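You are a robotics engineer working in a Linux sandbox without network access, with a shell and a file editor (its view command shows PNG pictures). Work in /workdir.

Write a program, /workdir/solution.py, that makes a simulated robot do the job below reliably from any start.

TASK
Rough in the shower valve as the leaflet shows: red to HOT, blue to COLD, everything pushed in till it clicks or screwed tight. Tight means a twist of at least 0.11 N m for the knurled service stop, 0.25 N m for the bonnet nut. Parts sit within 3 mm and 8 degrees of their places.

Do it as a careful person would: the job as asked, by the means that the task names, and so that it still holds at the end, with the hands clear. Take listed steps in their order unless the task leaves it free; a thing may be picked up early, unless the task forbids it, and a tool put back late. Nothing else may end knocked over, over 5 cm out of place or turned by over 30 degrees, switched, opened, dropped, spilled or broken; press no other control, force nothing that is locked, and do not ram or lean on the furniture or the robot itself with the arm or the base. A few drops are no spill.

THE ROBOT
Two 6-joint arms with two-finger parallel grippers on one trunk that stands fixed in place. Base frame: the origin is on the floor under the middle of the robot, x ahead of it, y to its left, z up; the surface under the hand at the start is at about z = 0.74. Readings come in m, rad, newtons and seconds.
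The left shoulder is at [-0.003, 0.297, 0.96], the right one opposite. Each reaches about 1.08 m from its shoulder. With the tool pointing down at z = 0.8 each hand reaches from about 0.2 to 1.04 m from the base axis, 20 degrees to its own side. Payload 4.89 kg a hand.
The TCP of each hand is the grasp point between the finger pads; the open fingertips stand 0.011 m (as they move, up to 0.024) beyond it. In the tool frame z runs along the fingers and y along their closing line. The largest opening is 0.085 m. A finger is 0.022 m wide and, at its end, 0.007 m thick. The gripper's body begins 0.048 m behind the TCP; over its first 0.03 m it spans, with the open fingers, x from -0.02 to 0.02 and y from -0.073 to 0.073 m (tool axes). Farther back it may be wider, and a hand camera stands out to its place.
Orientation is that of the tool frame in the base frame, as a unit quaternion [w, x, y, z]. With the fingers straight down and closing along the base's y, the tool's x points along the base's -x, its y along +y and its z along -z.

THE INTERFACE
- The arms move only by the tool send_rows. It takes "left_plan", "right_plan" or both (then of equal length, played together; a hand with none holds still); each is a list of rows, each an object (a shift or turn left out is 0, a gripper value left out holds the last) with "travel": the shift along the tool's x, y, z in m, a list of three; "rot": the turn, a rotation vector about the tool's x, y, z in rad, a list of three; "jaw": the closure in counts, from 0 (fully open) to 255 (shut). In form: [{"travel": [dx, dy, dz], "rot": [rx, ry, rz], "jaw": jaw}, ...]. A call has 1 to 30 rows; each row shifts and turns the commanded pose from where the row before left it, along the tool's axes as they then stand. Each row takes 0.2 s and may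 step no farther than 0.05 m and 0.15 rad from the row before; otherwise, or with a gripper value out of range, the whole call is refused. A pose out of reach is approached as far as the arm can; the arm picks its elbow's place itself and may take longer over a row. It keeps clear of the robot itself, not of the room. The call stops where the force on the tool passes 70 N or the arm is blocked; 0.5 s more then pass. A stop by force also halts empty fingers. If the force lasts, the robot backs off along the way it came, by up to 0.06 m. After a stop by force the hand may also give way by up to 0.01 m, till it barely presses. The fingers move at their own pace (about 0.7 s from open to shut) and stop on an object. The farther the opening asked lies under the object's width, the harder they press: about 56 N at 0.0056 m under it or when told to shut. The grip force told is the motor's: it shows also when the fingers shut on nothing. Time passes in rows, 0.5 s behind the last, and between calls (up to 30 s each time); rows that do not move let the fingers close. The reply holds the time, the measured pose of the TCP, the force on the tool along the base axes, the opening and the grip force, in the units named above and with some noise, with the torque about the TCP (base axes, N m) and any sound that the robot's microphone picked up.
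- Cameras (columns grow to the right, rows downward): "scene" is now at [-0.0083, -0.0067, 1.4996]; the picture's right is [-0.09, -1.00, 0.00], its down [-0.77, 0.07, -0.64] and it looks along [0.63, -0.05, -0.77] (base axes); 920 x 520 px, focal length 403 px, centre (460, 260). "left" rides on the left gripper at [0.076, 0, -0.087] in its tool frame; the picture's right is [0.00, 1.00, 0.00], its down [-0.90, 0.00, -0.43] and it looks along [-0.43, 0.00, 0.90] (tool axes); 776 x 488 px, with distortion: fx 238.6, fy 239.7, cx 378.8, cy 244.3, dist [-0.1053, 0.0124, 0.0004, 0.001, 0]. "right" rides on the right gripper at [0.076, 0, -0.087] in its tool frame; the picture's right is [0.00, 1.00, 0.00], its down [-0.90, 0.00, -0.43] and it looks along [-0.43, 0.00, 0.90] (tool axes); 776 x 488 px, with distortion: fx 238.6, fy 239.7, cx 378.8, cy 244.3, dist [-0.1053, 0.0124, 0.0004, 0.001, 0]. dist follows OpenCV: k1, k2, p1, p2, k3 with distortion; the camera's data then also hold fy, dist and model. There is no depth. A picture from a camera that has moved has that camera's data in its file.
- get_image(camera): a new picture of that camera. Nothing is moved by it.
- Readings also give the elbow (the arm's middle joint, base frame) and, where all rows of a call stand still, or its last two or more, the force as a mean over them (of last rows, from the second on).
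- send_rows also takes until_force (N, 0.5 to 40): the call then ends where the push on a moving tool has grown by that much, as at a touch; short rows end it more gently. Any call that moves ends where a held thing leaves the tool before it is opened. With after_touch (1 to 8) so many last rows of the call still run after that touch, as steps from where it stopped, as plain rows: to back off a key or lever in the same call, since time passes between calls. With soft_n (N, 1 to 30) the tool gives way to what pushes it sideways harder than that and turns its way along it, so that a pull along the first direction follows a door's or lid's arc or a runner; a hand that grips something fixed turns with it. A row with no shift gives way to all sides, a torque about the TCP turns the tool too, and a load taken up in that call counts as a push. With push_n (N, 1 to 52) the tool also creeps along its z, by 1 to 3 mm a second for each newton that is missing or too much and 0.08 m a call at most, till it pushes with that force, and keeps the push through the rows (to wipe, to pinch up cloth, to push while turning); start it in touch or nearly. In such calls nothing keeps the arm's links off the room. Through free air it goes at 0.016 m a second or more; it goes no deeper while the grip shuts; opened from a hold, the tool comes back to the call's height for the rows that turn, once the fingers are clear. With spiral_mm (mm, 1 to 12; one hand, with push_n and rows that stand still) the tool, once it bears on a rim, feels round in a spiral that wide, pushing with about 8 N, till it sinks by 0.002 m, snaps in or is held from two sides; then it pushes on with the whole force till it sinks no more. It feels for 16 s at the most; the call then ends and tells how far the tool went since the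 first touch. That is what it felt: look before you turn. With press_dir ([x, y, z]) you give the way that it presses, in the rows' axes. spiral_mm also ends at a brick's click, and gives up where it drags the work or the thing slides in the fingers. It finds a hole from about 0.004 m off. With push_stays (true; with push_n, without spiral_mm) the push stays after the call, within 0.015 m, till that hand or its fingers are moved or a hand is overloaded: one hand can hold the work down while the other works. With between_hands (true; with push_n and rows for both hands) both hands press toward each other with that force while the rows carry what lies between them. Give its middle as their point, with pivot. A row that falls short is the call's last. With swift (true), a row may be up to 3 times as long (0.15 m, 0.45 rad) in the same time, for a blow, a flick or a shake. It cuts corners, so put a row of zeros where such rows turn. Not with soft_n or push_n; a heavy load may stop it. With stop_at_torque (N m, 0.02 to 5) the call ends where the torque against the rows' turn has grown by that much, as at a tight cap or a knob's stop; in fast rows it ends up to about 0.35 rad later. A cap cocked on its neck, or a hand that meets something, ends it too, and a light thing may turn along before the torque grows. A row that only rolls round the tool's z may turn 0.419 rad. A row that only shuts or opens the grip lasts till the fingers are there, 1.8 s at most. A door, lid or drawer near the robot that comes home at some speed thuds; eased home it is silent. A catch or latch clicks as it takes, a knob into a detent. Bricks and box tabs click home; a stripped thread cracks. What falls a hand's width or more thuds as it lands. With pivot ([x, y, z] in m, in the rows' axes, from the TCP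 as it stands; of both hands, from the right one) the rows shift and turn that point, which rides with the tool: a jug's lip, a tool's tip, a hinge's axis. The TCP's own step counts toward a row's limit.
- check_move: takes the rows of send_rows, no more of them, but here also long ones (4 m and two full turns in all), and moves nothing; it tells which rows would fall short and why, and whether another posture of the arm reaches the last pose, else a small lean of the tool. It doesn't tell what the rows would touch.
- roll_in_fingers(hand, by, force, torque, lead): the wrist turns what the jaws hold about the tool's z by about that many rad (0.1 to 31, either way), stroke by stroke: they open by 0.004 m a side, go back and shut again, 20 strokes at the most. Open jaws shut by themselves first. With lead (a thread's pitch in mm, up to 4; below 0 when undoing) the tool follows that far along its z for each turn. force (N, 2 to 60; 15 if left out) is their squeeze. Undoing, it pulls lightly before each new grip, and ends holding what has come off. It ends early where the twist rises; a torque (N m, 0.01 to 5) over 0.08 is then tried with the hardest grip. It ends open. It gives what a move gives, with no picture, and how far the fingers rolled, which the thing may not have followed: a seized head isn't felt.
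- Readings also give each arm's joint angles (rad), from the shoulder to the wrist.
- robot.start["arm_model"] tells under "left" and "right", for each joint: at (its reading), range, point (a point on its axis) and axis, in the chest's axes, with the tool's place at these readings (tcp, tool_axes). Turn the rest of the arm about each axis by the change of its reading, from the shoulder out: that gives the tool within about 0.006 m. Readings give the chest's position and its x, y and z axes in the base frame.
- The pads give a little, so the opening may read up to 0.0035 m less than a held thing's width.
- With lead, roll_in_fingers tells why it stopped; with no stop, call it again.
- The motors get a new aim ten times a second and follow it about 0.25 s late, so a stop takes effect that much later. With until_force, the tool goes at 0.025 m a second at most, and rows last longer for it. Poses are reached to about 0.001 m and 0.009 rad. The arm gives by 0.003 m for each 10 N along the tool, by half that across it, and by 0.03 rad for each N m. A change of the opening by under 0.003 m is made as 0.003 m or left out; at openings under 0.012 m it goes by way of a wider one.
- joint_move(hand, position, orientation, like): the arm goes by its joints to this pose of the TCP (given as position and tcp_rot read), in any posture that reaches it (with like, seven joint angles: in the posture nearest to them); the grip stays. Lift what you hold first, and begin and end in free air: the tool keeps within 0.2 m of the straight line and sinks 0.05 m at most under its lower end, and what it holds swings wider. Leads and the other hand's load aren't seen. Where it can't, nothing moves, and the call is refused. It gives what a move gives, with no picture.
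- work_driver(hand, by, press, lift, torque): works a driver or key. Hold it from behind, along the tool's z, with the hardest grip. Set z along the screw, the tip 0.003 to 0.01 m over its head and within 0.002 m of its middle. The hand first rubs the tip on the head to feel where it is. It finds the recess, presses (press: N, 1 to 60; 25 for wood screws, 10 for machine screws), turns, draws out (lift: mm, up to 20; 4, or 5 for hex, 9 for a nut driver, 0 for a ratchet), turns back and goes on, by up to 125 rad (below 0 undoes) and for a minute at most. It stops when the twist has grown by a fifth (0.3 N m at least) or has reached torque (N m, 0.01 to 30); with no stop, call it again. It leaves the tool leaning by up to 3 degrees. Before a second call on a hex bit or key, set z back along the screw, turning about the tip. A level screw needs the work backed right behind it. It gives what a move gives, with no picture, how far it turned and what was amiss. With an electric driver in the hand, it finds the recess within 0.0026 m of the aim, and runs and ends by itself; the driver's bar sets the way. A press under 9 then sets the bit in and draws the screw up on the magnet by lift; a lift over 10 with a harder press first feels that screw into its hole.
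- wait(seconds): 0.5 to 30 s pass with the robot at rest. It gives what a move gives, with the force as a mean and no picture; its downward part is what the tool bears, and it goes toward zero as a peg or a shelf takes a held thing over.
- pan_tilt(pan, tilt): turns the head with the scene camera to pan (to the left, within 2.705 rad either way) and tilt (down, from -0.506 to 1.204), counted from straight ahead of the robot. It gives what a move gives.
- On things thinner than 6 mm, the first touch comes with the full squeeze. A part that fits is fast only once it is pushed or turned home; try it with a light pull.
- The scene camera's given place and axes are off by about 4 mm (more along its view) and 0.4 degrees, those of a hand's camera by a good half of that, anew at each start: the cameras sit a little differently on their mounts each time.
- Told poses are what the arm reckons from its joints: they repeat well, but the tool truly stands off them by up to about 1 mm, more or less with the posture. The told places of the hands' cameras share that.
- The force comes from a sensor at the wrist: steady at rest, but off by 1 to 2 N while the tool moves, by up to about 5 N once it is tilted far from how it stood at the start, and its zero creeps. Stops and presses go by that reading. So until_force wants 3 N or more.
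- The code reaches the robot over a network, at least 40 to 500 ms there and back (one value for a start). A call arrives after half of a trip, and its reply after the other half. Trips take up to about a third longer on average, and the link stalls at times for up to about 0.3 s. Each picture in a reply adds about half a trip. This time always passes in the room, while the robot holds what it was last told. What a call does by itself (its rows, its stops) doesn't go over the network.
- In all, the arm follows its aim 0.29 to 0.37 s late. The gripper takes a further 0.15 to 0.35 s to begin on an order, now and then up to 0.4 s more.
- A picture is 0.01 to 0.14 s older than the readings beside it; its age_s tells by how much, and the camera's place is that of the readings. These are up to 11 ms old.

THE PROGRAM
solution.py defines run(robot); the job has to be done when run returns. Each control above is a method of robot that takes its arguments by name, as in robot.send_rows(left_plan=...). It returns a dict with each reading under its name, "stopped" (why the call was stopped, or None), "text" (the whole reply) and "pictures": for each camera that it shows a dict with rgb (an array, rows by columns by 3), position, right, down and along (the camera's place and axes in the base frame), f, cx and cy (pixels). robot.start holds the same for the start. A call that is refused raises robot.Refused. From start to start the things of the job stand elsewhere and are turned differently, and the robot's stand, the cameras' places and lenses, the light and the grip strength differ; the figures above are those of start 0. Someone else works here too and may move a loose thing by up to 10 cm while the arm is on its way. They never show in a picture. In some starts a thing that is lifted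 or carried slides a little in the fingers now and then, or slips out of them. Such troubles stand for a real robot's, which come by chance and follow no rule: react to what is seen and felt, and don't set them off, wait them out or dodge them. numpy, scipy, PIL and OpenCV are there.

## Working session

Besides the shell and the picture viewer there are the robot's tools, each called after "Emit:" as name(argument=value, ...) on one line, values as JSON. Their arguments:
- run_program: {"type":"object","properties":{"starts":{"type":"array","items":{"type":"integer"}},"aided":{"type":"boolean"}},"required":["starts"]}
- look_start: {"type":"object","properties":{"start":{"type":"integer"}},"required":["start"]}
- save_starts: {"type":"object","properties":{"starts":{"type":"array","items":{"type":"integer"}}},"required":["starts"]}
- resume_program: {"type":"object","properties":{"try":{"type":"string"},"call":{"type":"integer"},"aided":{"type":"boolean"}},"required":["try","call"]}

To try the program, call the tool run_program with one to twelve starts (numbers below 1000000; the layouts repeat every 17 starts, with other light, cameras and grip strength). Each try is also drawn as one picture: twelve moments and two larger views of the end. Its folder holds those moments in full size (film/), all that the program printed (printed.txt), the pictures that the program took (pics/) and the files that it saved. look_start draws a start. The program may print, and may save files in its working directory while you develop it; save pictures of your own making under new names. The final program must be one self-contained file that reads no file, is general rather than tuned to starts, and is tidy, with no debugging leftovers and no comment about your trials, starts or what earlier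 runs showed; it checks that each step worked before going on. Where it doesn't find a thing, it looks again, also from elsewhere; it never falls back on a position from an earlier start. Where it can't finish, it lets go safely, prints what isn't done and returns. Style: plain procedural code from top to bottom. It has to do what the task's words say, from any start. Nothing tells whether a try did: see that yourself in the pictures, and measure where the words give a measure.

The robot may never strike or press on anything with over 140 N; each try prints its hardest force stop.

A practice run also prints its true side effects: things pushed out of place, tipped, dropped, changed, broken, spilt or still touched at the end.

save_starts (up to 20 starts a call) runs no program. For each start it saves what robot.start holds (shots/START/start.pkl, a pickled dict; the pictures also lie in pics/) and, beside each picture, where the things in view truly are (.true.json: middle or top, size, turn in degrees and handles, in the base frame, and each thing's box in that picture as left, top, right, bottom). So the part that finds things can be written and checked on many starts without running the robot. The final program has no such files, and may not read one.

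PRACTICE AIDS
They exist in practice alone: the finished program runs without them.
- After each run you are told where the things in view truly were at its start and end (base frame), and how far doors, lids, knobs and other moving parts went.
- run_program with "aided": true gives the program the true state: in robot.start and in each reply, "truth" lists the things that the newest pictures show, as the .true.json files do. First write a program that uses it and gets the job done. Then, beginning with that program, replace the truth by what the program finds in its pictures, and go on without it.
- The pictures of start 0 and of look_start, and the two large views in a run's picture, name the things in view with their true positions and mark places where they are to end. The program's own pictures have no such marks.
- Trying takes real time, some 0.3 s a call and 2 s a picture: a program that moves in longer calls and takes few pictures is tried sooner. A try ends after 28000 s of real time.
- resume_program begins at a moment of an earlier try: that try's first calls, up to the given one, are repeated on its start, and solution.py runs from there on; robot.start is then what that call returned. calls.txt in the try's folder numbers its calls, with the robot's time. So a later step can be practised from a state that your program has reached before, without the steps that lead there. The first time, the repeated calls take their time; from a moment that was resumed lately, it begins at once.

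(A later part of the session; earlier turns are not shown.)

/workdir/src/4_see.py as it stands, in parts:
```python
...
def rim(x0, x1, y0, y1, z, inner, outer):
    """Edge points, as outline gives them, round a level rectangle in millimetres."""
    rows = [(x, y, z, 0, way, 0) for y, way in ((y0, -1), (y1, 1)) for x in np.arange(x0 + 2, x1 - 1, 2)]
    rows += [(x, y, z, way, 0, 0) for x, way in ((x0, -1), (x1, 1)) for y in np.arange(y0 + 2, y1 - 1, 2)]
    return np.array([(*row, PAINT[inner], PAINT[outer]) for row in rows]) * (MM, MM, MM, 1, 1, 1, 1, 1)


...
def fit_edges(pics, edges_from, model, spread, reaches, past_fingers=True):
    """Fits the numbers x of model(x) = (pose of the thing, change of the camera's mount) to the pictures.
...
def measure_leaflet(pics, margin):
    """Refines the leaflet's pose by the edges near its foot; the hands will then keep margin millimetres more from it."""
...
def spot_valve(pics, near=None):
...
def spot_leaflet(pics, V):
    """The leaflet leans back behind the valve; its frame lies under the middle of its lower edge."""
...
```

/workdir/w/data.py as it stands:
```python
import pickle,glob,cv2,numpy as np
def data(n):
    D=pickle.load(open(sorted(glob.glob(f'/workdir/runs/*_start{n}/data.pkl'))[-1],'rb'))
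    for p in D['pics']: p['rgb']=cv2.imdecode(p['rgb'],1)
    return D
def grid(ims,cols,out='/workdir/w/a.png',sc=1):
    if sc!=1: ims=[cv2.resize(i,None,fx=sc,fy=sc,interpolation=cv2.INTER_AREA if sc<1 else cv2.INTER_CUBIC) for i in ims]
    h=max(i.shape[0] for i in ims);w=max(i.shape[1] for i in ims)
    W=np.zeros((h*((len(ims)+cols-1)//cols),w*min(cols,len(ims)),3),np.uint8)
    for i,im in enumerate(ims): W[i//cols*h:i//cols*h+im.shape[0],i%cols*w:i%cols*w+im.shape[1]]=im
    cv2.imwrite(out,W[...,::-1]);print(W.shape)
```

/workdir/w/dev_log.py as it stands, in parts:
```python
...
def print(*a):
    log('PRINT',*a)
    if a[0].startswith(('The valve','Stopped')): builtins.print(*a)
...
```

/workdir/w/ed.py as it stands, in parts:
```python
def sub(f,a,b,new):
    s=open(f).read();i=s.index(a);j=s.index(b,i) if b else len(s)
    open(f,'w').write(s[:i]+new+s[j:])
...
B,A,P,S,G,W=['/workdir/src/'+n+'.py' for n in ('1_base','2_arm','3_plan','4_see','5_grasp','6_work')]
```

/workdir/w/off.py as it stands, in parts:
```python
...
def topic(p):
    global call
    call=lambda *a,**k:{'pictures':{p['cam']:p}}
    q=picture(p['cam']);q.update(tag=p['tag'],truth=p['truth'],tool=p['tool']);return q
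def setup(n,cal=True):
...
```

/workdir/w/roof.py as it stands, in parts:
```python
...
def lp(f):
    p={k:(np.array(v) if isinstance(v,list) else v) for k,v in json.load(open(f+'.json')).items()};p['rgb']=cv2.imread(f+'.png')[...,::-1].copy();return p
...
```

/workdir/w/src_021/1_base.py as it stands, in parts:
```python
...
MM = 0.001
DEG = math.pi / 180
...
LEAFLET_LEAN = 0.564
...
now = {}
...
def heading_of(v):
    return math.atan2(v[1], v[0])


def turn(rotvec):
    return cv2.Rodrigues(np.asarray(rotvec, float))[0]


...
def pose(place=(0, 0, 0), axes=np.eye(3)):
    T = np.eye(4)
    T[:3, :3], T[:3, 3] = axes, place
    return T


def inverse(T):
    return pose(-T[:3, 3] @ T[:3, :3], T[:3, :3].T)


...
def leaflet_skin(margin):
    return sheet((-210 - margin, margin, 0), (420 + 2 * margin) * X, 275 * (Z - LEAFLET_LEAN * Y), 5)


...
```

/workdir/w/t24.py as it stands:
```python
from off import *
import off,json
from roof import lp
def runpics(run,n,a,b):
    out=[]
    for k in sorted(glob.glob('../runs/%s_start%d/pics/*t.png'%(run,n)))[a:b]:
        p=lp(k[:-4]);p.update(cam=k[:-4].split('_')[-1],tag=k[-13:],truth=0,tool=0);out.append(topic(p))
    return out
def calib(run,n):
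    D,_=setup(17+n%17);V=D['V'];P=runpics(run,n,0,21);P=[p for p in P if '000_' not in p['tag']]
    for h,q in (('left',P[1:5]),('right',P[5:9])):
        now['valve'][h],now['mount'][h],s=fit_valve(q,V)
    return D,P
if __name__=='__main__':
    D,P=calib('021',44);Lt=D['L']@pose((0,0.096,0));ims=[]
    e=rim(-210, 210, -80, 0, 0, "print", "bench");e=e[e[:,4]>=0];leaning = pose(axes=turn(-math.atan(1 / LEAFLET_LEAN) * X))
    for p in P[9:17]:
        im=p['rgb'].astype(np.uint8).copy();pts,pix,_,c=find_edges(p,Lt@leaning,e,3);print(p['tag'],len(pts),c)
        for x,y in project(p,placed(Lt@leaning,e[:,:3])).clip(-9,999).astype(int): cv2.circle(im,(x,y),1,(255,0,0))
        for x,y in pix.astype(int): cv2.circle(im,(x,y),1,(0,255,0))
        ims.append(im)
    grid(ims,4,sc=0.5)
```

```bash
cd /workdir && sed -n 1,305p src/4_see.py; cat w/t25.py
```

```text
# ---------------------------------------------------------------- pictures and the fitting of edges

def picture(camera):
    shown = call("get_image", camera=camera)["pictures"][camera]
    axes = np.column_stack([shown["right"], shown["down"], shown["along"]])
    return dict(camera=camera, rgb=shown["rgb"].astype(np.float32), told=pose(shown["position"], axes),
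                focal=np.array([shown["f"], shown.get("fy", shown["f"])]), centre=np.array([shown["cx"], shown["cy"]]),
                dist=np.array(shown.get("dist", np.zeros(5)), float), gap=opening(camera) if camera in HANDS else 0)


def eye_of(pic):
    return pic["told"] @ now["mount"][pic["camera"]]


def project(pic, points, eye=None):
    p = placed(inverse(eye_of(pic) if eye is None else eye), points)
    x, y = np.moveaxis(p[..., :2] / np.maximum(p[..., 2:], 1e-3), -1, 0)
    k1, k2, p1, p2, k3 = pic["dist"]
    r2 = np.minimum(x * x + y * y, 5)
    radial = 1 + r2 * (k1 + r2 * (k2 + r2 * k3)) + 2 * p1 * np.clip(y, -3, 3) + 2 * p2 * np.clip(x, -3, 3)
    return np.stack([x * radial + p2 * r2, y * radial + p1 * r2], -1) * pic["focal"] + pic["centre"]


def at_height(pic, pixels, height):
    """Where the rays through these pixels meet a level plane; very far off if they miss it."""
    plain = ((np.asarray(pixels, float) - pic["centre"]) / pic["focal"]).reshape(-1, 1, 2)
    xy = cv2.undistortPoints(plain, np.eye(3), pic["dist"])[:, 0]
    eye = eye_of(pic)
    rays = np.column_stack([xy, np.ones(len(xy))]) @ eye[:3, :3].T
    return eye[:3, 3] + rays * (height - eye[2, 3]) / np.minimum(rays[:, 2:], -1e-3)


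def in_view(pic, pixels, margin=3, past_fingers=True):
    rows, columns = pic["rgb"].shape[:2]
    u, v = pixels[..., 0], pixels[..., 1]
    inside = (u > margin) & (u < columns - 1 - margin) & (v > margin) & (v < rows - 1 - margin)
    if past_fingers and pic["camera"] in HANDS:
        x, y = np.moveaxis((pixels - pic["centre"]) / pic["focal"], -1, 0)
        inside &= (y < 0.1) | (abs(x) > pic["gap"] / 280 + 0.05 + y) | ((abs(x) < pic["gap"] / 280 - 0.02) & (y < 0.6))
    return inside


def sample(image, pixels):
    return cv2.remap(image, pixels.astype(np.float32), None, cv2.INTER_LINEAR)


def tone(rgb):
    """Brightness, redness and yellowness, on which light and colour casts act as mere shifts."""
    r, g, b = np.moveaxis(np.log(np.asarray(rgb, np.float32) + 8), -1, 0)
    return np.stack([(r + g + b) / 3, r - g, g - b], -1)


def outline(faces, eye, ground, step):
    """Points on a turned shape's visible edges, the directions across them and the paints on either side."""
    points, tangents = [], []
    for face in faces:
        origin, axis = face[:3], face[3:6]
        s0, r0, ds, dr = face[6:10]
        along = (eye - origin) @ axis
        aside = eye - origin - along * axis
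        e1, e2 = unit(aside), np.cross(axis, unit(aside))
        if r0 + dr > 2 * MM:
            a = np.linspace(0, 2 * math.pi, int(2 * math.pi * (r0 + dr) / step), endpoint=False)[:, None]
            points.append(origin + (s0 + ds) * axis + (r0 + dr) * (np.cos(a) * e1 + np.sin(a) * e2))
            tangents.append(np.cos(a) * e2 - np.sin(a) * e1)
        cosine = (r0 + (along - s0) * dr / ds) / (np.linalg.norm(aside) + 1e-9)
        if abs(ds) > step and abs(cosine) < 1:
            k = np.arange(step / 2, abs(ds), step)[:, None] / abs(ds)
            for sine in np.array([1, -1]) * math.sqrt(1 - cosine ** 2):
                out = cosine * e1 + sine * e2
                points.append(origin + (s0 + k * ds) * axis + (r0 + k * dr) * out)
                tangents.append(0 * k + unit(ds * axis + dr * out))
    points = np.vstack(points)
    sight = points - eye
    across = unit(np.cross(np.vstack(tangents), sight))
    (face_a, far_a), (face_b, far_b) = (cast(faces, eye, unit(sight + by * across)) for by in (-1e-4, 1e-4))
    keep = (face_a != face_b) & (abs(np.minimum(far_a, far_b) - np.linalg.norm(sight, axis=1)) < 4 * MM)
    paints = np.append(faces[:, 10], PAINT[ground]).astype(int)
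    sides = [paints[cast(faces, eye, unit(sight + by * across)[keep])[0]] for by in (-7e-4, 7e-4)]
    return np.column_stack([points[keep], across[keep], *sides])


def rim(x0, x1, y0, y1, z, inner, outer):
    """Edge points, as outline gives them, round a level rectangle in millimetres."""
    rows = [(x, y, z, 0, way, 0) for y, way in ((y0, -1), (y1, 1)) for x in np.arange(x0 + 2, x1 - 1, 2)]
    rows += [(x, y, z, way, 0, 0) for x, way in ((x0, -1), (x1, 1)) for y in np.arange(y0 + 2, y1 - 1, 2)]
    return np.array([(*row, PAINT[inner], PAINT[outer]) for row in rows]) * (MM, MM, MM, 1, 1, 1, 1, 1)


def find_edges(pic, T, edges, reach, past_fingers=True):
    """Looks across each expected edge for its change of colour.

    Gives the model points that were found, their pixels, the edges' normals, and how many were looked for.
    """
    weight = np.array([0.35, 1, 0.8])
    change = (TONE[edges[:, 7].astype(int)] - TONE[edges[:, 6].astype(int)]) * weight
    points = placed(T, edges[:, :3])
    pixels = project(pic, points)
    keep = in_view(pic, pixels, reach + 3, past_fingers) & ~hidden(pic, points, pixels) & change.any(1)
    edges, change, points, pixels = edges[keep], change[keep], points[keep], pixels[keep]
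    if not len(edges):
        return points, pixels, pixels, 0
    across = edges[:, 3:6] @ T[:3, :3].T
    along = unit(project(pic, points + 1e-4 * unit(np.cross(across, points - eye_of(pic)[:3, 3]))) - pixels)
    normal = project(pic, points + 1e-4 * across) - pixels
    normal = unit(normal - along * (normal * along).sum(1, keepdims=True))
    offsets = np.arange(-reach - 2, reach + 2.1, 0.5)
    line = pixels[:, None] + offsets[:, None] * normal[:, None]
    colours = sum(sample(pic["rgb"], line + k * along[:, None]) for k in (-1, 0, 1)) / 3
    shade = (tone(colours) * weight * unit(change)[:, None]).sum(2)
    rise = (shade[:, 6:] - shade[:, :-6]) * (1 - 0.3 * (offsets[3:-3] / reach) ** 2)
    each, best = np.arange(len(edges)), rise[:, 1:-1].argmax(1) + 1
    around = best[:, None] + np.arange(-1, 7)
    step = colours[each, best + 6] - colours[each, best]
    slope = np.maximum((np.diff(colours, axis=1)[each[:, None], around] * step[:, None]).sum(2), 0) ** 3 + 1e-9
    offset = (slope * (offsets[around] + 0.25)).sum(1) / slope.sum(1)
    found = rise[each, best] > np.maximum(0.04, 0.2 * np.linalg.norm(change, axis=1))
    return edges[found, :3], (pixels + offset[:, None] * normal)[found], normal[found], len(edges)


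def fit_edges(pics, edges_from, model, spread, reaches, past_fingers=True):
    """Fits the numbers x of model(x) = (pose of the thing, change of the camera's mount) to the pictures.

    Each number is expected within its spread of zero. Gives model(x) and the share of edges that match.
    """
    def misses(x):
        T, mount = model(x * spread)
        return np.concatenate([((project(pic, placed(T, points), eye_of(pic) @ mount) - pixels) * normals).sum(1)
                               for pic, (points, pixels, normals, _) in zip(pics, found)])

    x = np.zeros(len(spread))
    for reach in reaches:
        T, mount = model(x * spread)
        moved = [dict(pic, told=eye_of(pic) @ mount @ inverse(now["mount"][pic["camera"]])) for pic in pics]
        found = [find_edges(pic, T, edges_from((inverse(T) @ eye_of(pic))[:3, 3]), reach, past_fingers) for pic in moved]
        slopes = np.array([misses(x + 0.01 * change) - misses(x) for change in np.eye(len(x))]) / 0.01
        for _ in range(8):
            miss = misses(x)
            weighted = slopes / (1 + (4 * miss / reach) ** 2)
            x = x - np.linalg.solve(weighted @ slopes.T + 4 * np.eye(len(x)), weighted @ miss + 4 * x)
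    return *model(x * spread), (abs(misses(x)) < 1).sum() / max(30, sum(count for *_, count in found))


def fit_valve(pics, V):
    """The valve's pose and the change of the camera's mount that explain several views of it."""
    faces = valve_faces()
    flat = np.vstack([rim(37.5, 82.5, 36, 56, 18.4, "red", "board"), rim(-82.5, -37.5, 36, 56, 18.4, "blue", "board")])

    def edges_from(eye):
        return np.vstack([outline(faces, eye, "board", 1.5 * MM), flat[cast(faces, eye, unit(flat[:, :3] - eye))[0] < 0]])

    def model(x):
        return V @ pose(x[:3], turn(x[3] * Z)), pose(x[4:7], turn(x[7:]))

    spread = np.array([0.02, 0.02, 0.0015, 0.1] + [0.003] * 3 + [0.004] * 3)
    return fit_edges(pics, edges_from, model, spread, (9, 6, 4, 3, 2))


def measure_leaflet(pics, margin):
    """Refines the leaflet's pose by the edges near its foot; the hands will then keep margin millimetres more from it."""
    edges = rim(-210, 210, -80, 0, 0, "print", "bench")
    edges = edges[edges[:, 4] >= 0][::2]
    leaning = pose(axes=turn(-math.atan(1 / LEAFLET_LEAN) * X))
    guesses = [now["things"]["leaflet"][0] @ pose(x * X, turn(angle * Z)) for x in (0, -0.025, 0.025) for angle in (0, -0.1, 0.1)]
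    T, _, share = max((fit_edges(pics, lambda eye: edges, lambda x: (L @ pose((*x[:2], 0), turn(x[2] * Z)) @ leaning, np.eye(4)),
                                 np.array([0.02, 0.02, 0.1]), (20, 14, 9, 6, 4, 3)) for L in guesses), key=lambda fit: fit[2])
    if share > 0.35:
        now["things"]["leaflet"] = T @ inverse(leaning), leaflet_skin(margin)


# ---------------------------------------------------------------- finding things by their colours

def work_area(pic):
    """A mask of where the picture shows the part of the bench that matters."""
    rows, columns = pic["rgb"].shape[:2]
    pixels = np.stack(np.meshgrid(np.arange(1.5, columns, 4), np.arange(1.5, rows, 4)), -1)
    ground = at_height(pic, pixels, BENCH).reshape(*pixels.shape[:2], 3)
    V = now["valve"].get(pic["camera"])
    if V is None:
        area = (ground[..., 0] > 0.25) & (np.hypot(ground[..., 0], ground[..., 1]) < 1.15)
    else:
        area = (abs(placed(inverse(V), ground) - (0, -0.09, 0)) < (0.6, 0.39, 1)).all(-1)
    return cv2.resize((area & in_view(pic, pixels)).astype(np.uint8), (columns, rows)) > 0


def expected(pic, parts):
    """The paint (0 for the bench) and the distance that each pixel should show of the valve, the leaflet and these parts."""
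    paints, far = np.zeros(pic["rgb"].shape[:2], np.uint8), np.full(pic["rgb"].shape[:2], 9000, np.float32)
    if "leaflet" in now["things"]:
        pixels = project(pic, placed(*now["things"]["leaflet"]))
        pixels = pixels[in_view(pic, pixels, -40, False)]
        if len(pixels):
            cv2.fillConvexPoly(paints, cv2.convexHull(pixels.astype(np.int32)), PAINT["print"])
    shapes = [(part["pose"], part["skin"], part["coat"]) for part in parts]
    if now["valve"]:
        shapes.append((now["valve"][pic["camera"]], now["valve skin"], now["valve coat"]))
    for T, points, coat in shapes:
        pixels = project(pic, placed(T, points))
        shown = in_view(pic, pixels, 0, False)
        # Whole millimetres of distance, with the paint in the decimals, so that the nearest point's paint wins.
        code = np.round(np.linalg.norm(placed(T, points) - eye_of(pic)[:3, 3], axis=1) / MM) + coat / 32
        np.minimum.at(far, tuple(np.round(pixels[shown]).astype(int).T[::-1]), code[shown])
    far = cv2.dilate(cv2.erode(far, np.ones((9, 9))), np.ones((7, 7)))
    return np.where(far < 9000, far % 1 * 32, paints).astype(int), far * MM


def hidden(pic, points, pixels):
    if "far" not in pic:
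        return np.zeros(pixels.shape[:-1], bool)
    u, v = np.moveaxis(np.clip(pixels, 0, np.array(pic["far"].shape[::-1]) - 1).astype(int), -1, 0)
    return pic["far"][v, u] < np.linalg.norm(points - eye_of(pic)[:3, 3], axis=-1) - 6 * MM


def against_bench(pic, mask):
    """The picture's tones less those of the bench round about."""
    tones = tone(pic["rgb"])
    small, known = tones[::4, ::4], mask[::4, ::4]
    usual = np.median(small[known] if known.any() else small[0], axis=0)
    bench = usual
    for _ in range(3):
        weight = known * np.exp(-0.5 * (((small - bench) / (0.45, 0.08, 0.1)) ** 2).sum(-1))
        bench = ((cv2.GaussianBlur(small * weight[..., None], (0, 0), 9) + 0.01 * usual)
                 / (cv2.GaussianBlur(weight, (0, 0), 9) + 0.01)[..., None])
    return tones - cv2.resize(bench, tones.shape[1::-1]).astype(np.float32)


def evidence(pic, paint):
    """How much each pixel looks like a paint, from 0 to 1."""
    if "tones" not in pic:
        pic["open"] = work_area(pic) & (expected(pic, [part for part in now["parts"] if part["on_valve"]])[0] == 0)
        pic["tones"] = cv2.GaussianBlur(against_bench(pic, pic["open"]), (0, 0), 0.6)
    if paint in pic:
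        return pic[paint]
    _, red, yellow, least, most, darkest, brightest = PAINTS[paint]
    light, r, y = np.moveaxis(pic["tones"], -1, 0)
    size = math.hypot(red, yellow)
    strength, aside = (r * red + y * yellow) / size, abs(r * yellow - y * red) / size
    margins = [(strength - least) / (0.05 + 0.3 * abs(least)), (most - strength) / 0.15,
               (light - darkest) / 0.2, (brightest - light) / 0.2]
    if least >= 0:
        margins.append((0.07 + 0.25 * strength - aside) / 0.08)
    pic[paint] = np.clip(0.5 + np.min(margins, axis=0), 0, 1)
    return pic[paint]


def match_patches(pics, patches, frame, half, pitch, headings):
    """Finds a thing from level rectangles (paint, z, x0, x1, y0, y1, weight) that should show or lack a paint.

    It is sought within half (x, y) of the frame's origin. Gives its score, at most 1, and its pose.
    """
    def lattice(half):
        return np.stack(np.meshgrid(*[pitch * np.arange(-int(h / pitch), int(h / pitch) + 1) for h in half], 0), -1)[:, :, 0]

    reach = max(math.hypot(max(map(abs, patch[2:4])), max(map(abs, patch[4:6]))) for patch in patches) * MM
    ground, around = lattice(np.add(half, reach)), lattice((reach, reach))
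    layers = {}
    for paint, z in {patch[:2] for patch in patches}:
        total, seen = 0, 0.02
        for pic in pics:
            pixels = project(pic, placed(frame, ground + z * MM * Z))
            total = total + in_view(pic, pixels) * sample(evidence(pic, paint), pixels)
            seen = seen + in_view(pic, pixels)
        layers[paint, z] = (total / seen).astype(np.float32)
    best = -1, None
    for heading in headings:
        x, y, _ = np.moveaxis(around @ turn(heading * Z) / MM, -1, 0)
        kernels = dict.fromkeys(layers, 0)
        for paint, z, x0, x1, y0, y1, weight in patches:
            cover = np.clip(0.5 + np.min([x - x0, x1 - x, y - y0, y1 - y], axis=0) * MM / pitch, 0, 1)
            kernels[paint, z] = kernels[paint, z] + weight * cover / cover.sum()
        score = sum(cv2.filter2D(layers[key], -1, kernels[key]) for key in layers)
        score = score / sum(max(0, patch[-1]) for patch in patches) - (abs(ground[..., :2]) > half).any(-1)
        if score.max() > best[0]:
            best = score.max(), frame @ pose(ground.reshape(-1, 3)[score.argmax()], turn(heading * Z))
    return best


def spot_valve(pics, near=None):
    patches = [("red", 18, 38, 82, 36, 56, 1), ("blue", 18, -82, -38, 36, 56, 1), ("board", 18, -110, 110, 57, 70, 0.5),
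               ("brass", 45, -96, 96, -10, 10, 1), ("brass", 45, -10, 10, -50, 50, 0.5),
               ("board", 18, -110, 110, 90, 105, -0.5), ("brass", 18, -110, 110, 58, 100, -1)]
    if near is None:
        return match_patches(pics, patches, pose((0.65, 0, BENCH)), (0.4, 0.75), 6 * MM, np.arange(0, 360, 6) * DEG)
    return match_patches(pics, patches, near, (0.05, 0.05), 2 * MM, np.arange(-12, 13, 1.5) * DEG)


def spot_leaflet(pics, V):
    """The leaflet leans back behind the valve; its frame lies under the middle of its lower edge."""
    patches = []
    for z, inner, outer in ((-22, -2, 0), (14, 1, -0.5), (60, 1, -0.5), (150, 1, -0.5), (250, 1, -0.5), (290, -1, 0)):
        y = -LEAFLET_LEAN * z
        patches += [("steel", z, x0, x1, y - 5, y + 5, weight)
                    for x0, x1, weight in ((-205, 205, inner), (-250, -220, outer), (220, 250, outer))]
    return match_patches(pics, patches, V @ pose((0, -0.25, 0)), (0.25, 0.14), 5 * MM, np.arange(-30, 31, 2) * DEG)


def spot_block(pics, V):
    patches = [("pine", 20, -44, 44, -21, 21, 2), ("pine", 20, -58, 58, -35, 35, -1.5), ("dark", 20, -44, 44, -21, 21, -1),
               ("dark", 20, -25, -19, -3, 3, 0.5), ("dark", 20, 19, 25, -3, 3, 0.5), ("board", 20, -44, 44, -21, 21, -0.3)]
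    return match_patches(pics, patches, V @ pose((0, -0.06, 0)), (0.45, 0.22), 3 * MM, np.arange(0, 180, 7.5) * DEG)


def discounted(pic, known, paints):
from t24 import *
for n in map(int,sys.argv[1:]):
    D,P=calib('021',n);Lt=D['L']@pose((0,0.096,0));V=D['V']
    f=lambda:(((inverse(Lt)@now['things']['leaflet'][0])[:2,3]/MM).round(),round(heading_of((inverse(Lt)@now['things']['leaflet'][0])[:,0])/DEG,1),'m%d'%round(now['things']['leaflet'][1][0,1]/MM))
    k=sorted(glob.glob('../runs/021_start%d/pics/*scene.png'%n))[-1];p=lp(k[:-4]);p.update(cam='scene',tag='',truth=0,tool=0);sc=topic(p)
    M=dict(now['mount']);now['mount']={c:np.eye(4) for c in M}
    now['things']['leaflet']=max((spot_leaflet([e],V) for e in (sc,P[0])),key=lambda m:m[0])[1],leaflet_skin(25);o=[n,*f()];t=time.time()
    measure_leaflet([sc,P[0]],12);o+=['|',*f()];now['mount']=M
    measure_leaflet(P[9:17],2);print(*o,'|',*f(),round(time.time()-t,1),flush=True)
```

```bash
cd /workdir && cat w/t24.py; cat w/off.py; ls runs/021_start34/pics | head -30; ls shots | head -50
```

```text
from off import *
import off,json
from roof import lp
def runpics(run,n,a,b):
    out=[]
    for k in sorted(glob.glob('../runs/%s_start%d/pics/*t.png'%(run,n)))[a:b]:
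        p=lp(k[:-4]);p.update(cam=k[:-4].split('_')[-1],tag=k[-13:],truth=0,tool=0);out.append(topic(p))
    return out
def calib(run,n):
    D,_=setup(17+n%17);V=D['V'];P=runpics(run,n,0,21);P=[p for p in P if '000_' not in p['tag']]
    for h,q in (('left',P[1:5]),('right',P[5:9])):
        now['valve'][h],now['mount'][h],s=fit_valve(q,V)
    return D,P
if __name__=='__main__':
    D,P=calib('021',44);Lt=D['L']@pose((0,0.096,0));ims=[]
    e=rim(-210, 210, -80, 0, 0, "print", "bench");e=e[e[:,4]>=0];leaning = pose(axes=turn(-math.atan(1 / LEAFLET_LEAN) * X))
    for p in P[9:17]:
        im=p['rgb'].astype(np.uint8).copy();pts,pix,_,c=find_edges(p,Lt@leaning,e,3);print(p['tag'],len(pts),c)
        for x,y in project(p,placed(Lt@leaning,e[:,:3])).clip(-9,999).astype(int): cv2.circle(im,(x,y),1,(255,0,0))
        for x,y in pix.astype(int): cv2.circle(im,(x,y),1,(0,255,0))
        ims.append(im)
    grid(ims,4,sc=0.5)
import sys,pickle,glob,time,os
exec(''.join(open(f).read() for f in sorted(glob.glob('/workdir/src/*.py'))))
from data import data,grid
np.set_printoptions(suppress=True,precision=2,linewidth=170)
def topic(p):
    global call
    call=lambda *a,**k:{'pictures':{p['cam']:p}}
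    q=picture(p['cam']);q.update(tag=p['tag'],truth=p['truth'],tool=p['tool']);return q
def setup(n,cal=True):
    D=data(n);now.clear()
    now.update(setbacks=[],mount={c:np.eye(4) for c in('left','right','scene')},parts=[new_part(*s) for s in STEPS],things={},held=dict.fromkeys(HANDS),readings={h+'_gripper_width':0.04 for h in HANDS},valve={h:D['V'] for h in('left','right','scene')})
    now['valve skin'],now['valve coat']=valve_skin()
    l=[t for p in D['pics'] for t in p['truth'] if 'leaf' in t['name']][0]
    D['L']=pose([*l['centre'][:2],BENCH],turn(Z*(l['yaw']+180)*DEG));now['things']['leaflet']=(D['L'],sheet((-210,96,0),(420,0,0),(0,-150,266),10))
    if cal:
        for h,(V,M) in pickle.load(open('/workdir/w/cals.pkl','rb'))[n].items(): now['valve'][h]=V;now['mount'][h]=M
    return D,[topic(p) for p in D['pics']]
def crop(pic,points,c,half,n=300):
    e=eye_of(pic);A=axes_along(c-e[:3,3],e[:3,1]);g=np.linspace(-half,half,n)
    im=cv2.remap(pic['rgb'],project(pic,c+g[None,:,None]*A[:,0]+g[:,None,None]*A[:,1]).astype(np.float32),None,cv2.INTER_CUBIC).clip(0,255).astype(np.uint8)
    if len(points):
        d=(points-e[:3,3])@A;d=d[:,:2]/d[:,2:]*np.linalg.norm(c-e[:3,3])
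        for x,y in np.round((d/half+1)/2*(n-1)).astype(int):
            if 0<=x<n and 0<=y<n: im[y,x]=(0,255,255)
    return im
def true_poses(part,truth):
    out=[]
    for t in truth:
        if (part['name'] if part['kind']!='stop' else 'stop') in t['name']:
            c=np.array(t['centre']);y=t['yaw']*DEG
            if part['kind']=='cartridge': c=c+1.75*MM*level(y+90*DEG)
            out.append(resting(part,c,y+(180 if part['kind']=='stop' else 90 if part['ways'][0] else -90)*DEG,part['ways'][0]))
    return out
def world(n):
    D,pics=setup(n);st=pickle.load(open('/workdir/shots/0/start.pkl','rb'));learn_arm(st);now['readings']=dict(st);now['parked arm']={};now['aim']={}
    for h in HANDS:
        T,c=arm_at(h,joints_for(h,parking(h)));c=np.vstack([c,T[:3,3]])
        now['parked arm'][h]=np.vstack([np.linspace(a,b,5) for a,b in zip(c,c[1:])]);now['aim'][h]=parking(h);now['readings'][h+'_gripper_width']=0.04;now['valve'][h]=D['V']
    now['things']['block']=(D['V']@pose([-0.2,-0.1,0]),slab(90,44,20,4))
    for i,p in enumerate(now['parts']): p['pose']=true_poses(p,D['truth'])[1 if i==1 else 0]
    return D,pics
000_left.json
000_left.png
000_right.json
000_right.png
000_scene.json
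000_scene.png
007_scene.json
007_scene.png
011_left.json
011_left.png
015_left.json
015_left.png
022_right.json
022_right.png
026_right.json
026_right.png
032_left.json
032_left.png
036_left.json
036_left.png
042_right.json
042_right.png
046_right.json
046_right.png
052_left.json
052_left.png
056_left.json
056_left.png
061_scene.json
061_scene.png
0
1
10
11
12
13
14
15
16
2
3
4
5
6
7
8
9
```

```bash
cd /workdir/w && cat > t26.py <<'E'
from t24 import *
import re
from multiprocessing import Pool
def one(d):
    n=int(d.split('start')[1])
    D,_=setup(17+n%17,cal=False);Lt=D['L']@pose((0,0.096,0));V=D['V']
    now['things']={}
    f=lambda L:(((inverse(Lt)@L)[:2,3]/MM).round(),round(heading_of((inverse(Lt)@L)[:,0])/DEG,1))
    ks=[k for k in sorted(glob.glob(d+'/pics/*.png')) if '/000_' not in k][:2]
    ps=[]
    for k in ks:
        p=lp(k[:-4]);p.update(cam=k[:-4].split('_')[-1],tag='',truth=0,tool=0);ps.append(topic(p))
    now['valve']={};s0,V=spot_valve([ps[0]]);now['valve']=dict.fromkeys(now['mount'],V)
    s1,V1=spot_valve([ps[1]],V)
    r=[spot_leaflet([e],V) for e in ps]
    return ' '.join(map(str,[d[-11:],round(s0,2),round(s1,2),*[x for s,L in r for x in ('|',round(s,2),*f(L))]]))
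if __name__=='__main__':
    with Pool(4) as p:
        for s in p.imap(one,sorted(glob.glob('../runs/021*')+glob.glob('../runs/019*')+glob.glob('../runs/020*'))): print(s,flush=True)
E
nproc; timeout 550 python t26.py
```

```text
2
019_start17 0.65 0.83 | 0.87 [-12.  13.] 1.0 | 0.67 [16. -9.] -5.0
019_start24 0.77 0.8 | 0.91 [-9. 17.] 2.0 | 0.45 [-5.  7.] 0.0
019_start26 0.69 0.78 | 0.95 [-16.  23.] 2.0 | 0.66 [ 0. -6.] 4.0
019_start27 0.78 0.7 | 0.85 [-1.  0.] 1.0 | 0.06 [-11.  -1.] 3.0
020_start17 0.65 0.82 | 0.87 [-12.  13.] 1.0 | 0.67 [16. -9.] -5.0
020_start28 0.68 0.76 | 0.94 [-9.  4.] 1.0 | 0.64 [-9.  4.] 1.0
020_start30 0.7 0.8 | 0.95 [-12.  14.] 1.0 | 0.39 [2. 6.] 1.0
020_start31 0.57 0.75 | 0.96 [-10.  16.] 1.0 | 0.87 [-3. -0.] 1.0
021_start34 0.74 0.64 | 0.5 [ 6. -1.] 3.0 | 0.37 [6. 9.] 1.0
021_start35 0.68 0.66 | 0.9 [-16.  14.] 2.0 | 0.52 [-10.  10.] 2.0
021_start36 0.7 0.69 | 0.92 [-14.  11.] 2.0 | 0.66 [-9.  6.] 2.0
021_start37 0.67 0.75 | 0.4 [-39.  12.] -3.0 | 0.59 [-31.  -2.] -5.0
021_start38 0.68 0.71 | 0.92 [-4. 13.] 3.0 | 0.65 [-4.  8.] 1.0
021_start39 0.72 0.72 | 0.89 [-8.  3.] 2.0 | 0.6 [-2.  7.] -0.0
021_start40 0.7 0.69 | 0.93 [-22.  12.] 2.0 | 0.74 [-7.  7.] 2.0
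021_start41 0.69 0.73 | 0.93 [-16.   8.] 2.0 | 0.43 [-11.   7.] -0.0
021_start42 0.63 0.75 | 0.94 [-19.  13.] 2.0 | 0.53 [1. 4.] 2.0
021_start43 0.69 0.7 | 0.94 [ 1. -4.] 2.0 | 0.42 [ 6. -4.] 4.0
021_start44 0.65 0.7 | 0.88 [-20.  -5.] 7.0 | 0.21 [-70.  -5.] 3.0
021_start45 0.61 0.71 | 0.94 [-6.  4.] 3.0 | 0.67 [-0.  8.] -1.0
```

View /workdir/runs/021_start34/pics/007_scene.png

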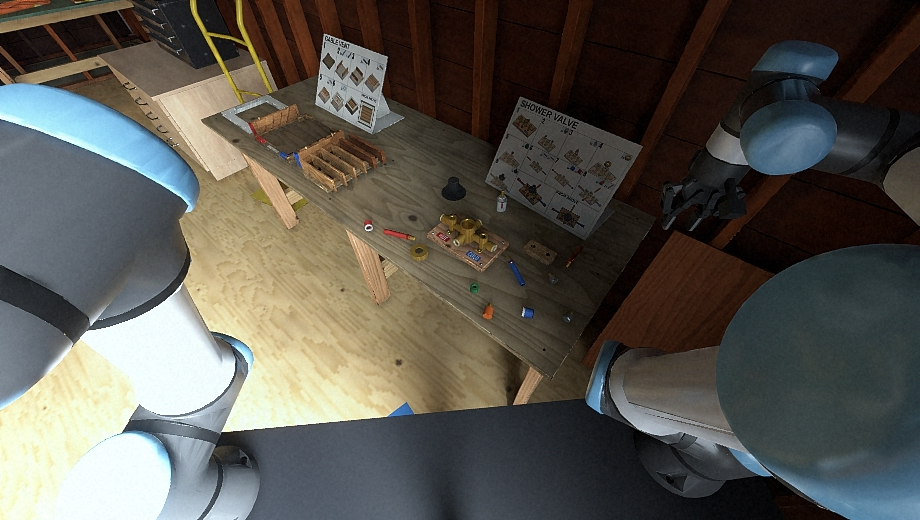

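```bash
cd /workdir && cat w/ed.py && python - <<'E'
exec(open('w/ed.py').read())
sub(G,'def measure_leaflet(','# ---------------------------------------------------------------- finding things','''def measure_leaflet(pics, guesses, margin):
    """Fits the leaflet by the edges near its foot and tells whether they show; the hands keep margin millimetres more off it."""
    edges = rim(-210, 210, -80, 0, 0, "print", "bench")
    edges = edges[edges[:, 4] >= 0][::2]
    leaning = pose(axes=turn(-math.atan(1 / LEAFLET_LEAN) * X))
    T, _, share = max((fit_edges(pics, lambda eye: edges, lambda x: (L @ pose((*x[:2], 0), turn(x[2] * Z)) @ leaning, np.eye(4)),
                                 np.array([0.02, 0.02, 0.1]), (20, 14, 9, 6, 4, 3)) for L in guesses), key=lambda fit: fit[2])
    now["dbg"] = share
    if share > 0.35:
        now["things"]["leaflet"] = T @ inverse(leaning), leaflet_skin(margin)
    return share > 0.35


''')
E
cd w && cat > t27.py <<'E'
from t24 import *
import re
from multiprocessing import Pool
def one(d):
    n=int(d.split('start')[1])
    D,_=setup(17+n%17,cal=False);Lt=D['L']@pose((0,0.096,0));V=D['V']
    now['things']={}
    def f():
        if 'leaflet' not in now['things']: return ('none',round(now['dbg'],2))
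        L=now['things']['leaflet'][0];return (((inverse(Lt)@L)[:2,3]/MM).round(),round(heading_of((inverse(Lt)@L)[:,0])/DEG,1),round(now['dbg'],2))
    ks=[k for k in sorted(glob.glob(d+'/pics/*.png')) if '/000_' not in k][:2]
    ps=[]
    for k in ks:
        p=lp(k[:-4]);p.update(cam=k[:-4].split('_')[-1],tag='',truth=0,tool=0);ps.append(topic(p))
    now['valve']={};s0,V=spot_valve([ps[0]]);now['valve']=dict.fromkeys(now['mount'],V)
    r=max([spot_leaflet([e],V) for e in ps],key=lambda m:m[0])
    g=lambda L:[L @ pose(x * X, turn(angle * Z)) for x in (0, -0.025, 0.025) for angle in (0, -0.1, 0.1)]
    measure_leaflet(ps,g(r[1]),12);o=[d[-11:],round(r[0],2),*f()]
    for x,y in ((0,0.06),(0.1,-0.06),(0.12,0)):
        now['things']={};measure_leaflet(ps,g(Lt@pose((x,y,0))),12);o+=['|',*f()]
    return ' '.join(map(str,o))
if __name__=='__main__':
    with Pool(2) as p:
        for s in p.imap(one,sorted(glob.glob('../runs/021*')+glob.glob('../runs/019*')+glob.glob('../runs/020*'))): print(s,flush=True)
E
timeout 550 python t27.py
```

```text
def sub(f,a,b,new):
    s=open(f).read();i=s.index(a);j=s.index(b,i) if b else len(s)
    open(f,'w').write(s[:i]+new+s[j:])
def rep(f,a,b):
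    s=open(f).read();assert s.count(a)==1,(f,a,s.count(a));open(f,'w').write(s.replace(a,b))
B,A,P,S,G,W=['/workdir/src/'+n+'.py' for n in ('1_base','2_arm','3_plan','4_see','5_grasp','6_work')]Traceback (most recent call last):
  File "<stdin>", line 2, in <module>
  File "<string>", line 2, in sub
ValueError: substring not found
multiprocessing.pool.RemoteTraceback: 
"""
Traceback (most recent call last):
  File "/workdir/w/t27.py", line 18, in one
    measure_leaflet(ps,g(r[1]),12);o=[d[-11:],round(r[0],2),*f()]
    ~~~~~~~~~~~~~~~^^^^^^^^^^^^^^^
TypeError: measure_leaflet() takes 2 positional arguments but 3 were given
"""

The above exception was the direct cause of the following exception:

Traceback (most recent call last):
  File "/workdir/w/t27.py", line 24, in <module>
    for s in p.imap(one,sorted(glob.glob('../runs/021*')+glob.glob('../runs/019*')+glob.glob('../runs/020*'))): print(s,flush=True)
             ~~~~~~^^^^^^^^^^^^^^^^^^^^^^^^^^^^^^^^^^^^^^^^^^^^^^^^^^^^^^^^^^^^^^^^^^^^^^^^^^^^^^^^^^^^^^^^^^^
TypeError: measure_leaflet() takes 2 positional arguments but 3 were given
```

```bash
cd /workdir && python - <<'E'
exec(open('w/ed.py').read())
sub(S,'def measure_leaflet(','# ---------------------------------------------------------------- finding things','''def measure_leaflet(pics, guesses, margin):
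    """Fits the leaflet by the edges near its foot and tells whether they show; the hands keep margin millimetres more off it."""
    edges = rim(-210, 210, -80, 0, 0, "print", "bench")
    edges = edges[edges[:, 4] >= 0][::2]
    leaning = pose(axes=turn(-math.atan(1 / LEAFLET_LEAN) * X))
    T, _, share = max((fit_edges(pics, lambda eye: edges, lambda x: (L @ pose((*x[:2], 0), turn(x[2] * Z)) @ leaning, np.eye(4)),
                                 np.array([0.02, 0.02, 0.1]), (20, 14, 9, 6, 4, 3)) for L in guesses), key=lambda fit: fit[2])
    now["dbg"] = share
    if share > 0.35:
        now["things"]["leaflet"] = T @ inverse(leaning), leaflet_skin(margin)
    return share > 0.35


''')
E
wc -l src/*; cd w; timeout 550 python t27.py
```

```text
  302 src/1_base.py
  124 src/2_arm.py
  232 src/3_plan.py
  506 src/4_see.py
  192 src/5_grasp.py
  505 src/6_work.py
 1861 total
019_start17 0.87 [ 2. -6.] -0.9 0.53 | none 0.21 | none 0.28 | none 0.34
019_start24 0.91 [ 1. -3.] 0.2 0.76 | [ 1. -3.] 0.2 0.76 | none 0.34 | [89. -2.] 0.1 0.64
019_start26 0.95 [-110.    5.] -1.3 0.65 | [ 1. -4.] 0.0 0.49 | none 0.25 | [83. -4.] -0.0 0.4
019_start27 0.85 [2. 6.] -0.1 0.56 | none 0.3 | none 0.3 | [88.  5.] -0.1 0.4
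020_start17 0.87 [ 2. -7.] -0.9 0.54 | none 0.23 | none 0.26 | none 0.34
020_start28 0.94 [ 3. -4.] -0.4 0.65 | [-16.  14.] 7.2 0.38 | none 0.27 | [120.  -5.] -0.2 0.55
020_start30 0.95 [-6. -2.] -0.4 0.78 | [-6. -2.] -0.4 0.78 | none 0.29 | [112.  -3.] -0.4 0.59
020_start31 0.96 [ 4. -8.] -0.3 0.51 | [ 4. -8.] -0.3 0.51 | none 0.28 | [ 4. -8.] -0.3 0.51
021_start34 0.5 [ 5. -2.] -0.2 0.45 | [ 5. -1.] -0.2 0.45 | none 0.25 | none 0.32
021_start35 0.9 [-1.  1.] 0.4 0.85 | [-14.  26.] 10.8 0.38 | none 0.31 | [86.  2.] 0.4 0.72
021_start36 0.92 [ 1. -2.] 0.2 1.0 | [ 0. 41.] 8.5 0.35 | none 0.3 | [89. -2.] 0.2 0.74
021_start37 0.59 [-3. -2.] 0.0 0.45 | none 0.22 | none 0.22 | [85. -2.] 0.0 0.36
021_start38 0.92 [-1.  1.] 0.3 0.88 | [-20.  22.] 10.5 0.44 | none 0.27 | [98.  1.] 0.3 0.69
021_start39 0.89 [-4. -2.] -0.3 0.49 | [ 5. -2.] -0.2 0.53 | none 0.32 | [114.  -3.] -0.3 0.38
021_start40 0.93 [-4. -2.] 0.6 0.84 | [-4. -2.] 0.6 0.83 | none 0.23 | [111.  -0.] 0.8 0.7
021_start41 0.93 [-1. -2.] -0.3 1.0 | [-1. -2.] -0.3 1.0 | none 0.32 | [117.  -3.] -0.3 0.72
021_start42 0.94 [-2. -2.] 0.4 0.99 | [-2. -2.] 0.3 0.99 | none 0.2 | [114.  -1.] 0.4 0.68
021_start43 0.94 [12. -8.] 1.3 0.53 | [ -1. 106.] -1.0 0.4 | [ 20. -15.] -0.5 0.5 | none 0.33
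021_start44 0.88 [-1.  2.] -0.2 0.57 | [-31.  38.] 2.1 0.39 | none 0.34 | [117.   1.] -0.4 0.38
021_start45 0.94 [-2. -1.] -0.5 0.51 | [-14.  18.] 7.4 0.36 | [12. -1.] -0.4 0.42 | none 0.34
```

```bash
cd /workdir && python - <<'E'
exec(open('w/ed.py').read())
sub(S,'def measure_leaflet(','# ---------------------------------------------------------------- finding things','''def measure_leaflet(pics, near, doubt, margin):
    """Fits the leaflet, within doubt of a pose, by the edges near its foot; tells whether they show.

    The hands will then keep margin millimetres more from it.
    """
    def fit_from(L):
        return fit_edges(pics, lambda eye: edges, lambda x: (L @ pose((*x[:2], 0), turn(x[2] * Z)) @ leaning, np.eye(4)),
                         np.array([0.005, 0.01, 0.1]), (20, 14, 9, 6, 4, 3))

    edges = rim(-210, 210, -80, 0, 0, "print", "bench")
    edges = edges[edges[:, 4] >= 0][::2]
    leaning = pose(axes=turn(-math.atan(1 / LEAFLET_LEAN) * X))
    fits = [fit_from(near @ pose(x * doubt * X, turn(angle * doubt * Z))) for x in (0, -0.5, 0.5) for angle in (0, -2, 2)]
    T, _, share = max(fits, key=lambda fit: fit[2] * (np.linalg.norm((fit[0] - near)[:3, 3]) < doubt))
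    found = share > 0.35 and np.linalg.norm((T - near)[:3, 3]) < doubt
    now["dbg"] = share
    if found:
        now["things"]["leaflet"] = T @ inverse(leaning), leaflet_skin(margin)
    return found


''')
E
cd w; cat > t27.py <<'E'
from t24 import *
import re
from multiprocessing import Pool
def one(d):
    n=int(d.split('start')[1])
    D,_=setup(17+n%17,cal=False);Lt=D['L']@pose((0,0.096,0));V=D['V']
    now['things']={}
    def f():
        if 'leaflet' not in now['things']: return ('none',round(now['dbg'],2))
        L=now['things']['leaflet'][0];return (((inverse(Lt)@L)[:2,3]/MM).round(),round(heading_of((inverse(Lt)@L)[:,0])/DEG,1),round(now['dbg'],2))
    ks=[k for k in sorted(glob.glob(d+'/pics/*.png')) if '/000_' not in k][:2]
    ps=[]
    for k in ks:
        p=lp(k[:-4]);p.update(cam=k[:-4].split('_')[-1],tag='',truth=0,tool=0);ps.append(topic(p))
    now['valve']={};s0,V=spot_valve([ps[0]]);now['valve']=dict.fromkeys(now['mount'],V)
    r=max([spot_leaflet([e],V) for e in ps],key=lambda m:m[0])
    measure_leaflet(ps,r[1],0.05,12);o=[d[-11:],round(r[0],2),*f()]
    if n!=34 and 'leaflet' in now['things']:
        L=now['things']['leaflet'];D,P=calib(d[-11:-8],n);now['things']['leaflet']=L;t=time.time()
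        o+=['|',measure_leaflet(P[9:17],L[0],0.03,2),*f(),round(time.time()-t,1)]
    return ' '.join(map(str,o))
if __name__=='__main__':
    with Pool(2) as p:
        for s in p.imap(one,sorted(glob.glob('../runs/021*')+glob.glob('../runs/019*')+glob.glob('../runs/020*'))): print(s,flush=True)
E
timeout 570 python t27.py
```

```text
019_start17 0.87 [-22.  -4.] -1.8 0.73 | True [ 0. -1.] -0.5 0.68 1.3
019_start24 0.91 [ 0. -3.] 0.2 0.77 | True [-13.  -3.] 0.0 0.69 1.3
019_start26 0.95 [ 1. -4.] 0.0 0.5 | False [ 1. -4.] 0.0 0.32 1.3
019_start27 0.85 [1. 6.] -0.1 0.56 | True [-1. -4.] -0.0 0.48 1.3
020_start17 0.87 [-20.  -4.] -1.8 0.7 | True [ 1. -0.] -0.5 0.68 1.0
020_start28 0.94 [ 3. -4.] -0.4 0.64 | True [ 3. -7.] -0.6 0.46 1.5
020_start30 0.95 [-6. -2.] -0.4 0.78 | True [ 4. -1.] 0.1 0.77 1.3
020_start31 0.96 [ 4. -8.] -0.3 0.51 | True [-0. -4.] -0.1 0.6 1.3
021_start34 0.5 [ 5. -2.] -0.2 0.48
021_start35 0.9 [-1.  1.] 0.4 0.85 | True [-2. -1.] 0.1 0.81 1.3
021_start36 0.92 [ 1. -2.] 0.2 1.0 | True [-2. -0.] 0.3 0.49 1.3
021_start37 0.59 [-3. -2.] 0.0 0.45 | True [-1. -1.] 0.6 0.41 1.2
021_start38 0.92 [-2.  1.] 0.3 0.88 | True [-1. -1.] 0.3 0.73 1.4
021_start39 0.89 [ 6. -2.] -0.2 0.54 | True [1. 2.] -0.1 0.46 1.4
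021_start40 0.93 [-7. -1.] 0.6 0.93 | True [-31.  -3.] 0.4 0.47 1.5
021_start41 0.93 [-1. -2.] -0.2 1.0 | True [ 1. -3.] 0.0 0.84 1.4
021_start42 0.94 [-2. -2.] 0.4 0.99 | True [-8. -2.] -0.1 0.5 1.3
021_start43 0.94 [ 0. -5.] 0.2 0.44 | False [ 0. -5.] 0.2 0.3 1.2
021_start44 0.88 [-1.  2.] -0.2 0.57 | True [-1. -5.] -0.2 0.49 1.3
021_start45 0.94 [-2. -1.] -0.5 0.51 | True [-4. -5.] -0.2 0.54 1.3
```

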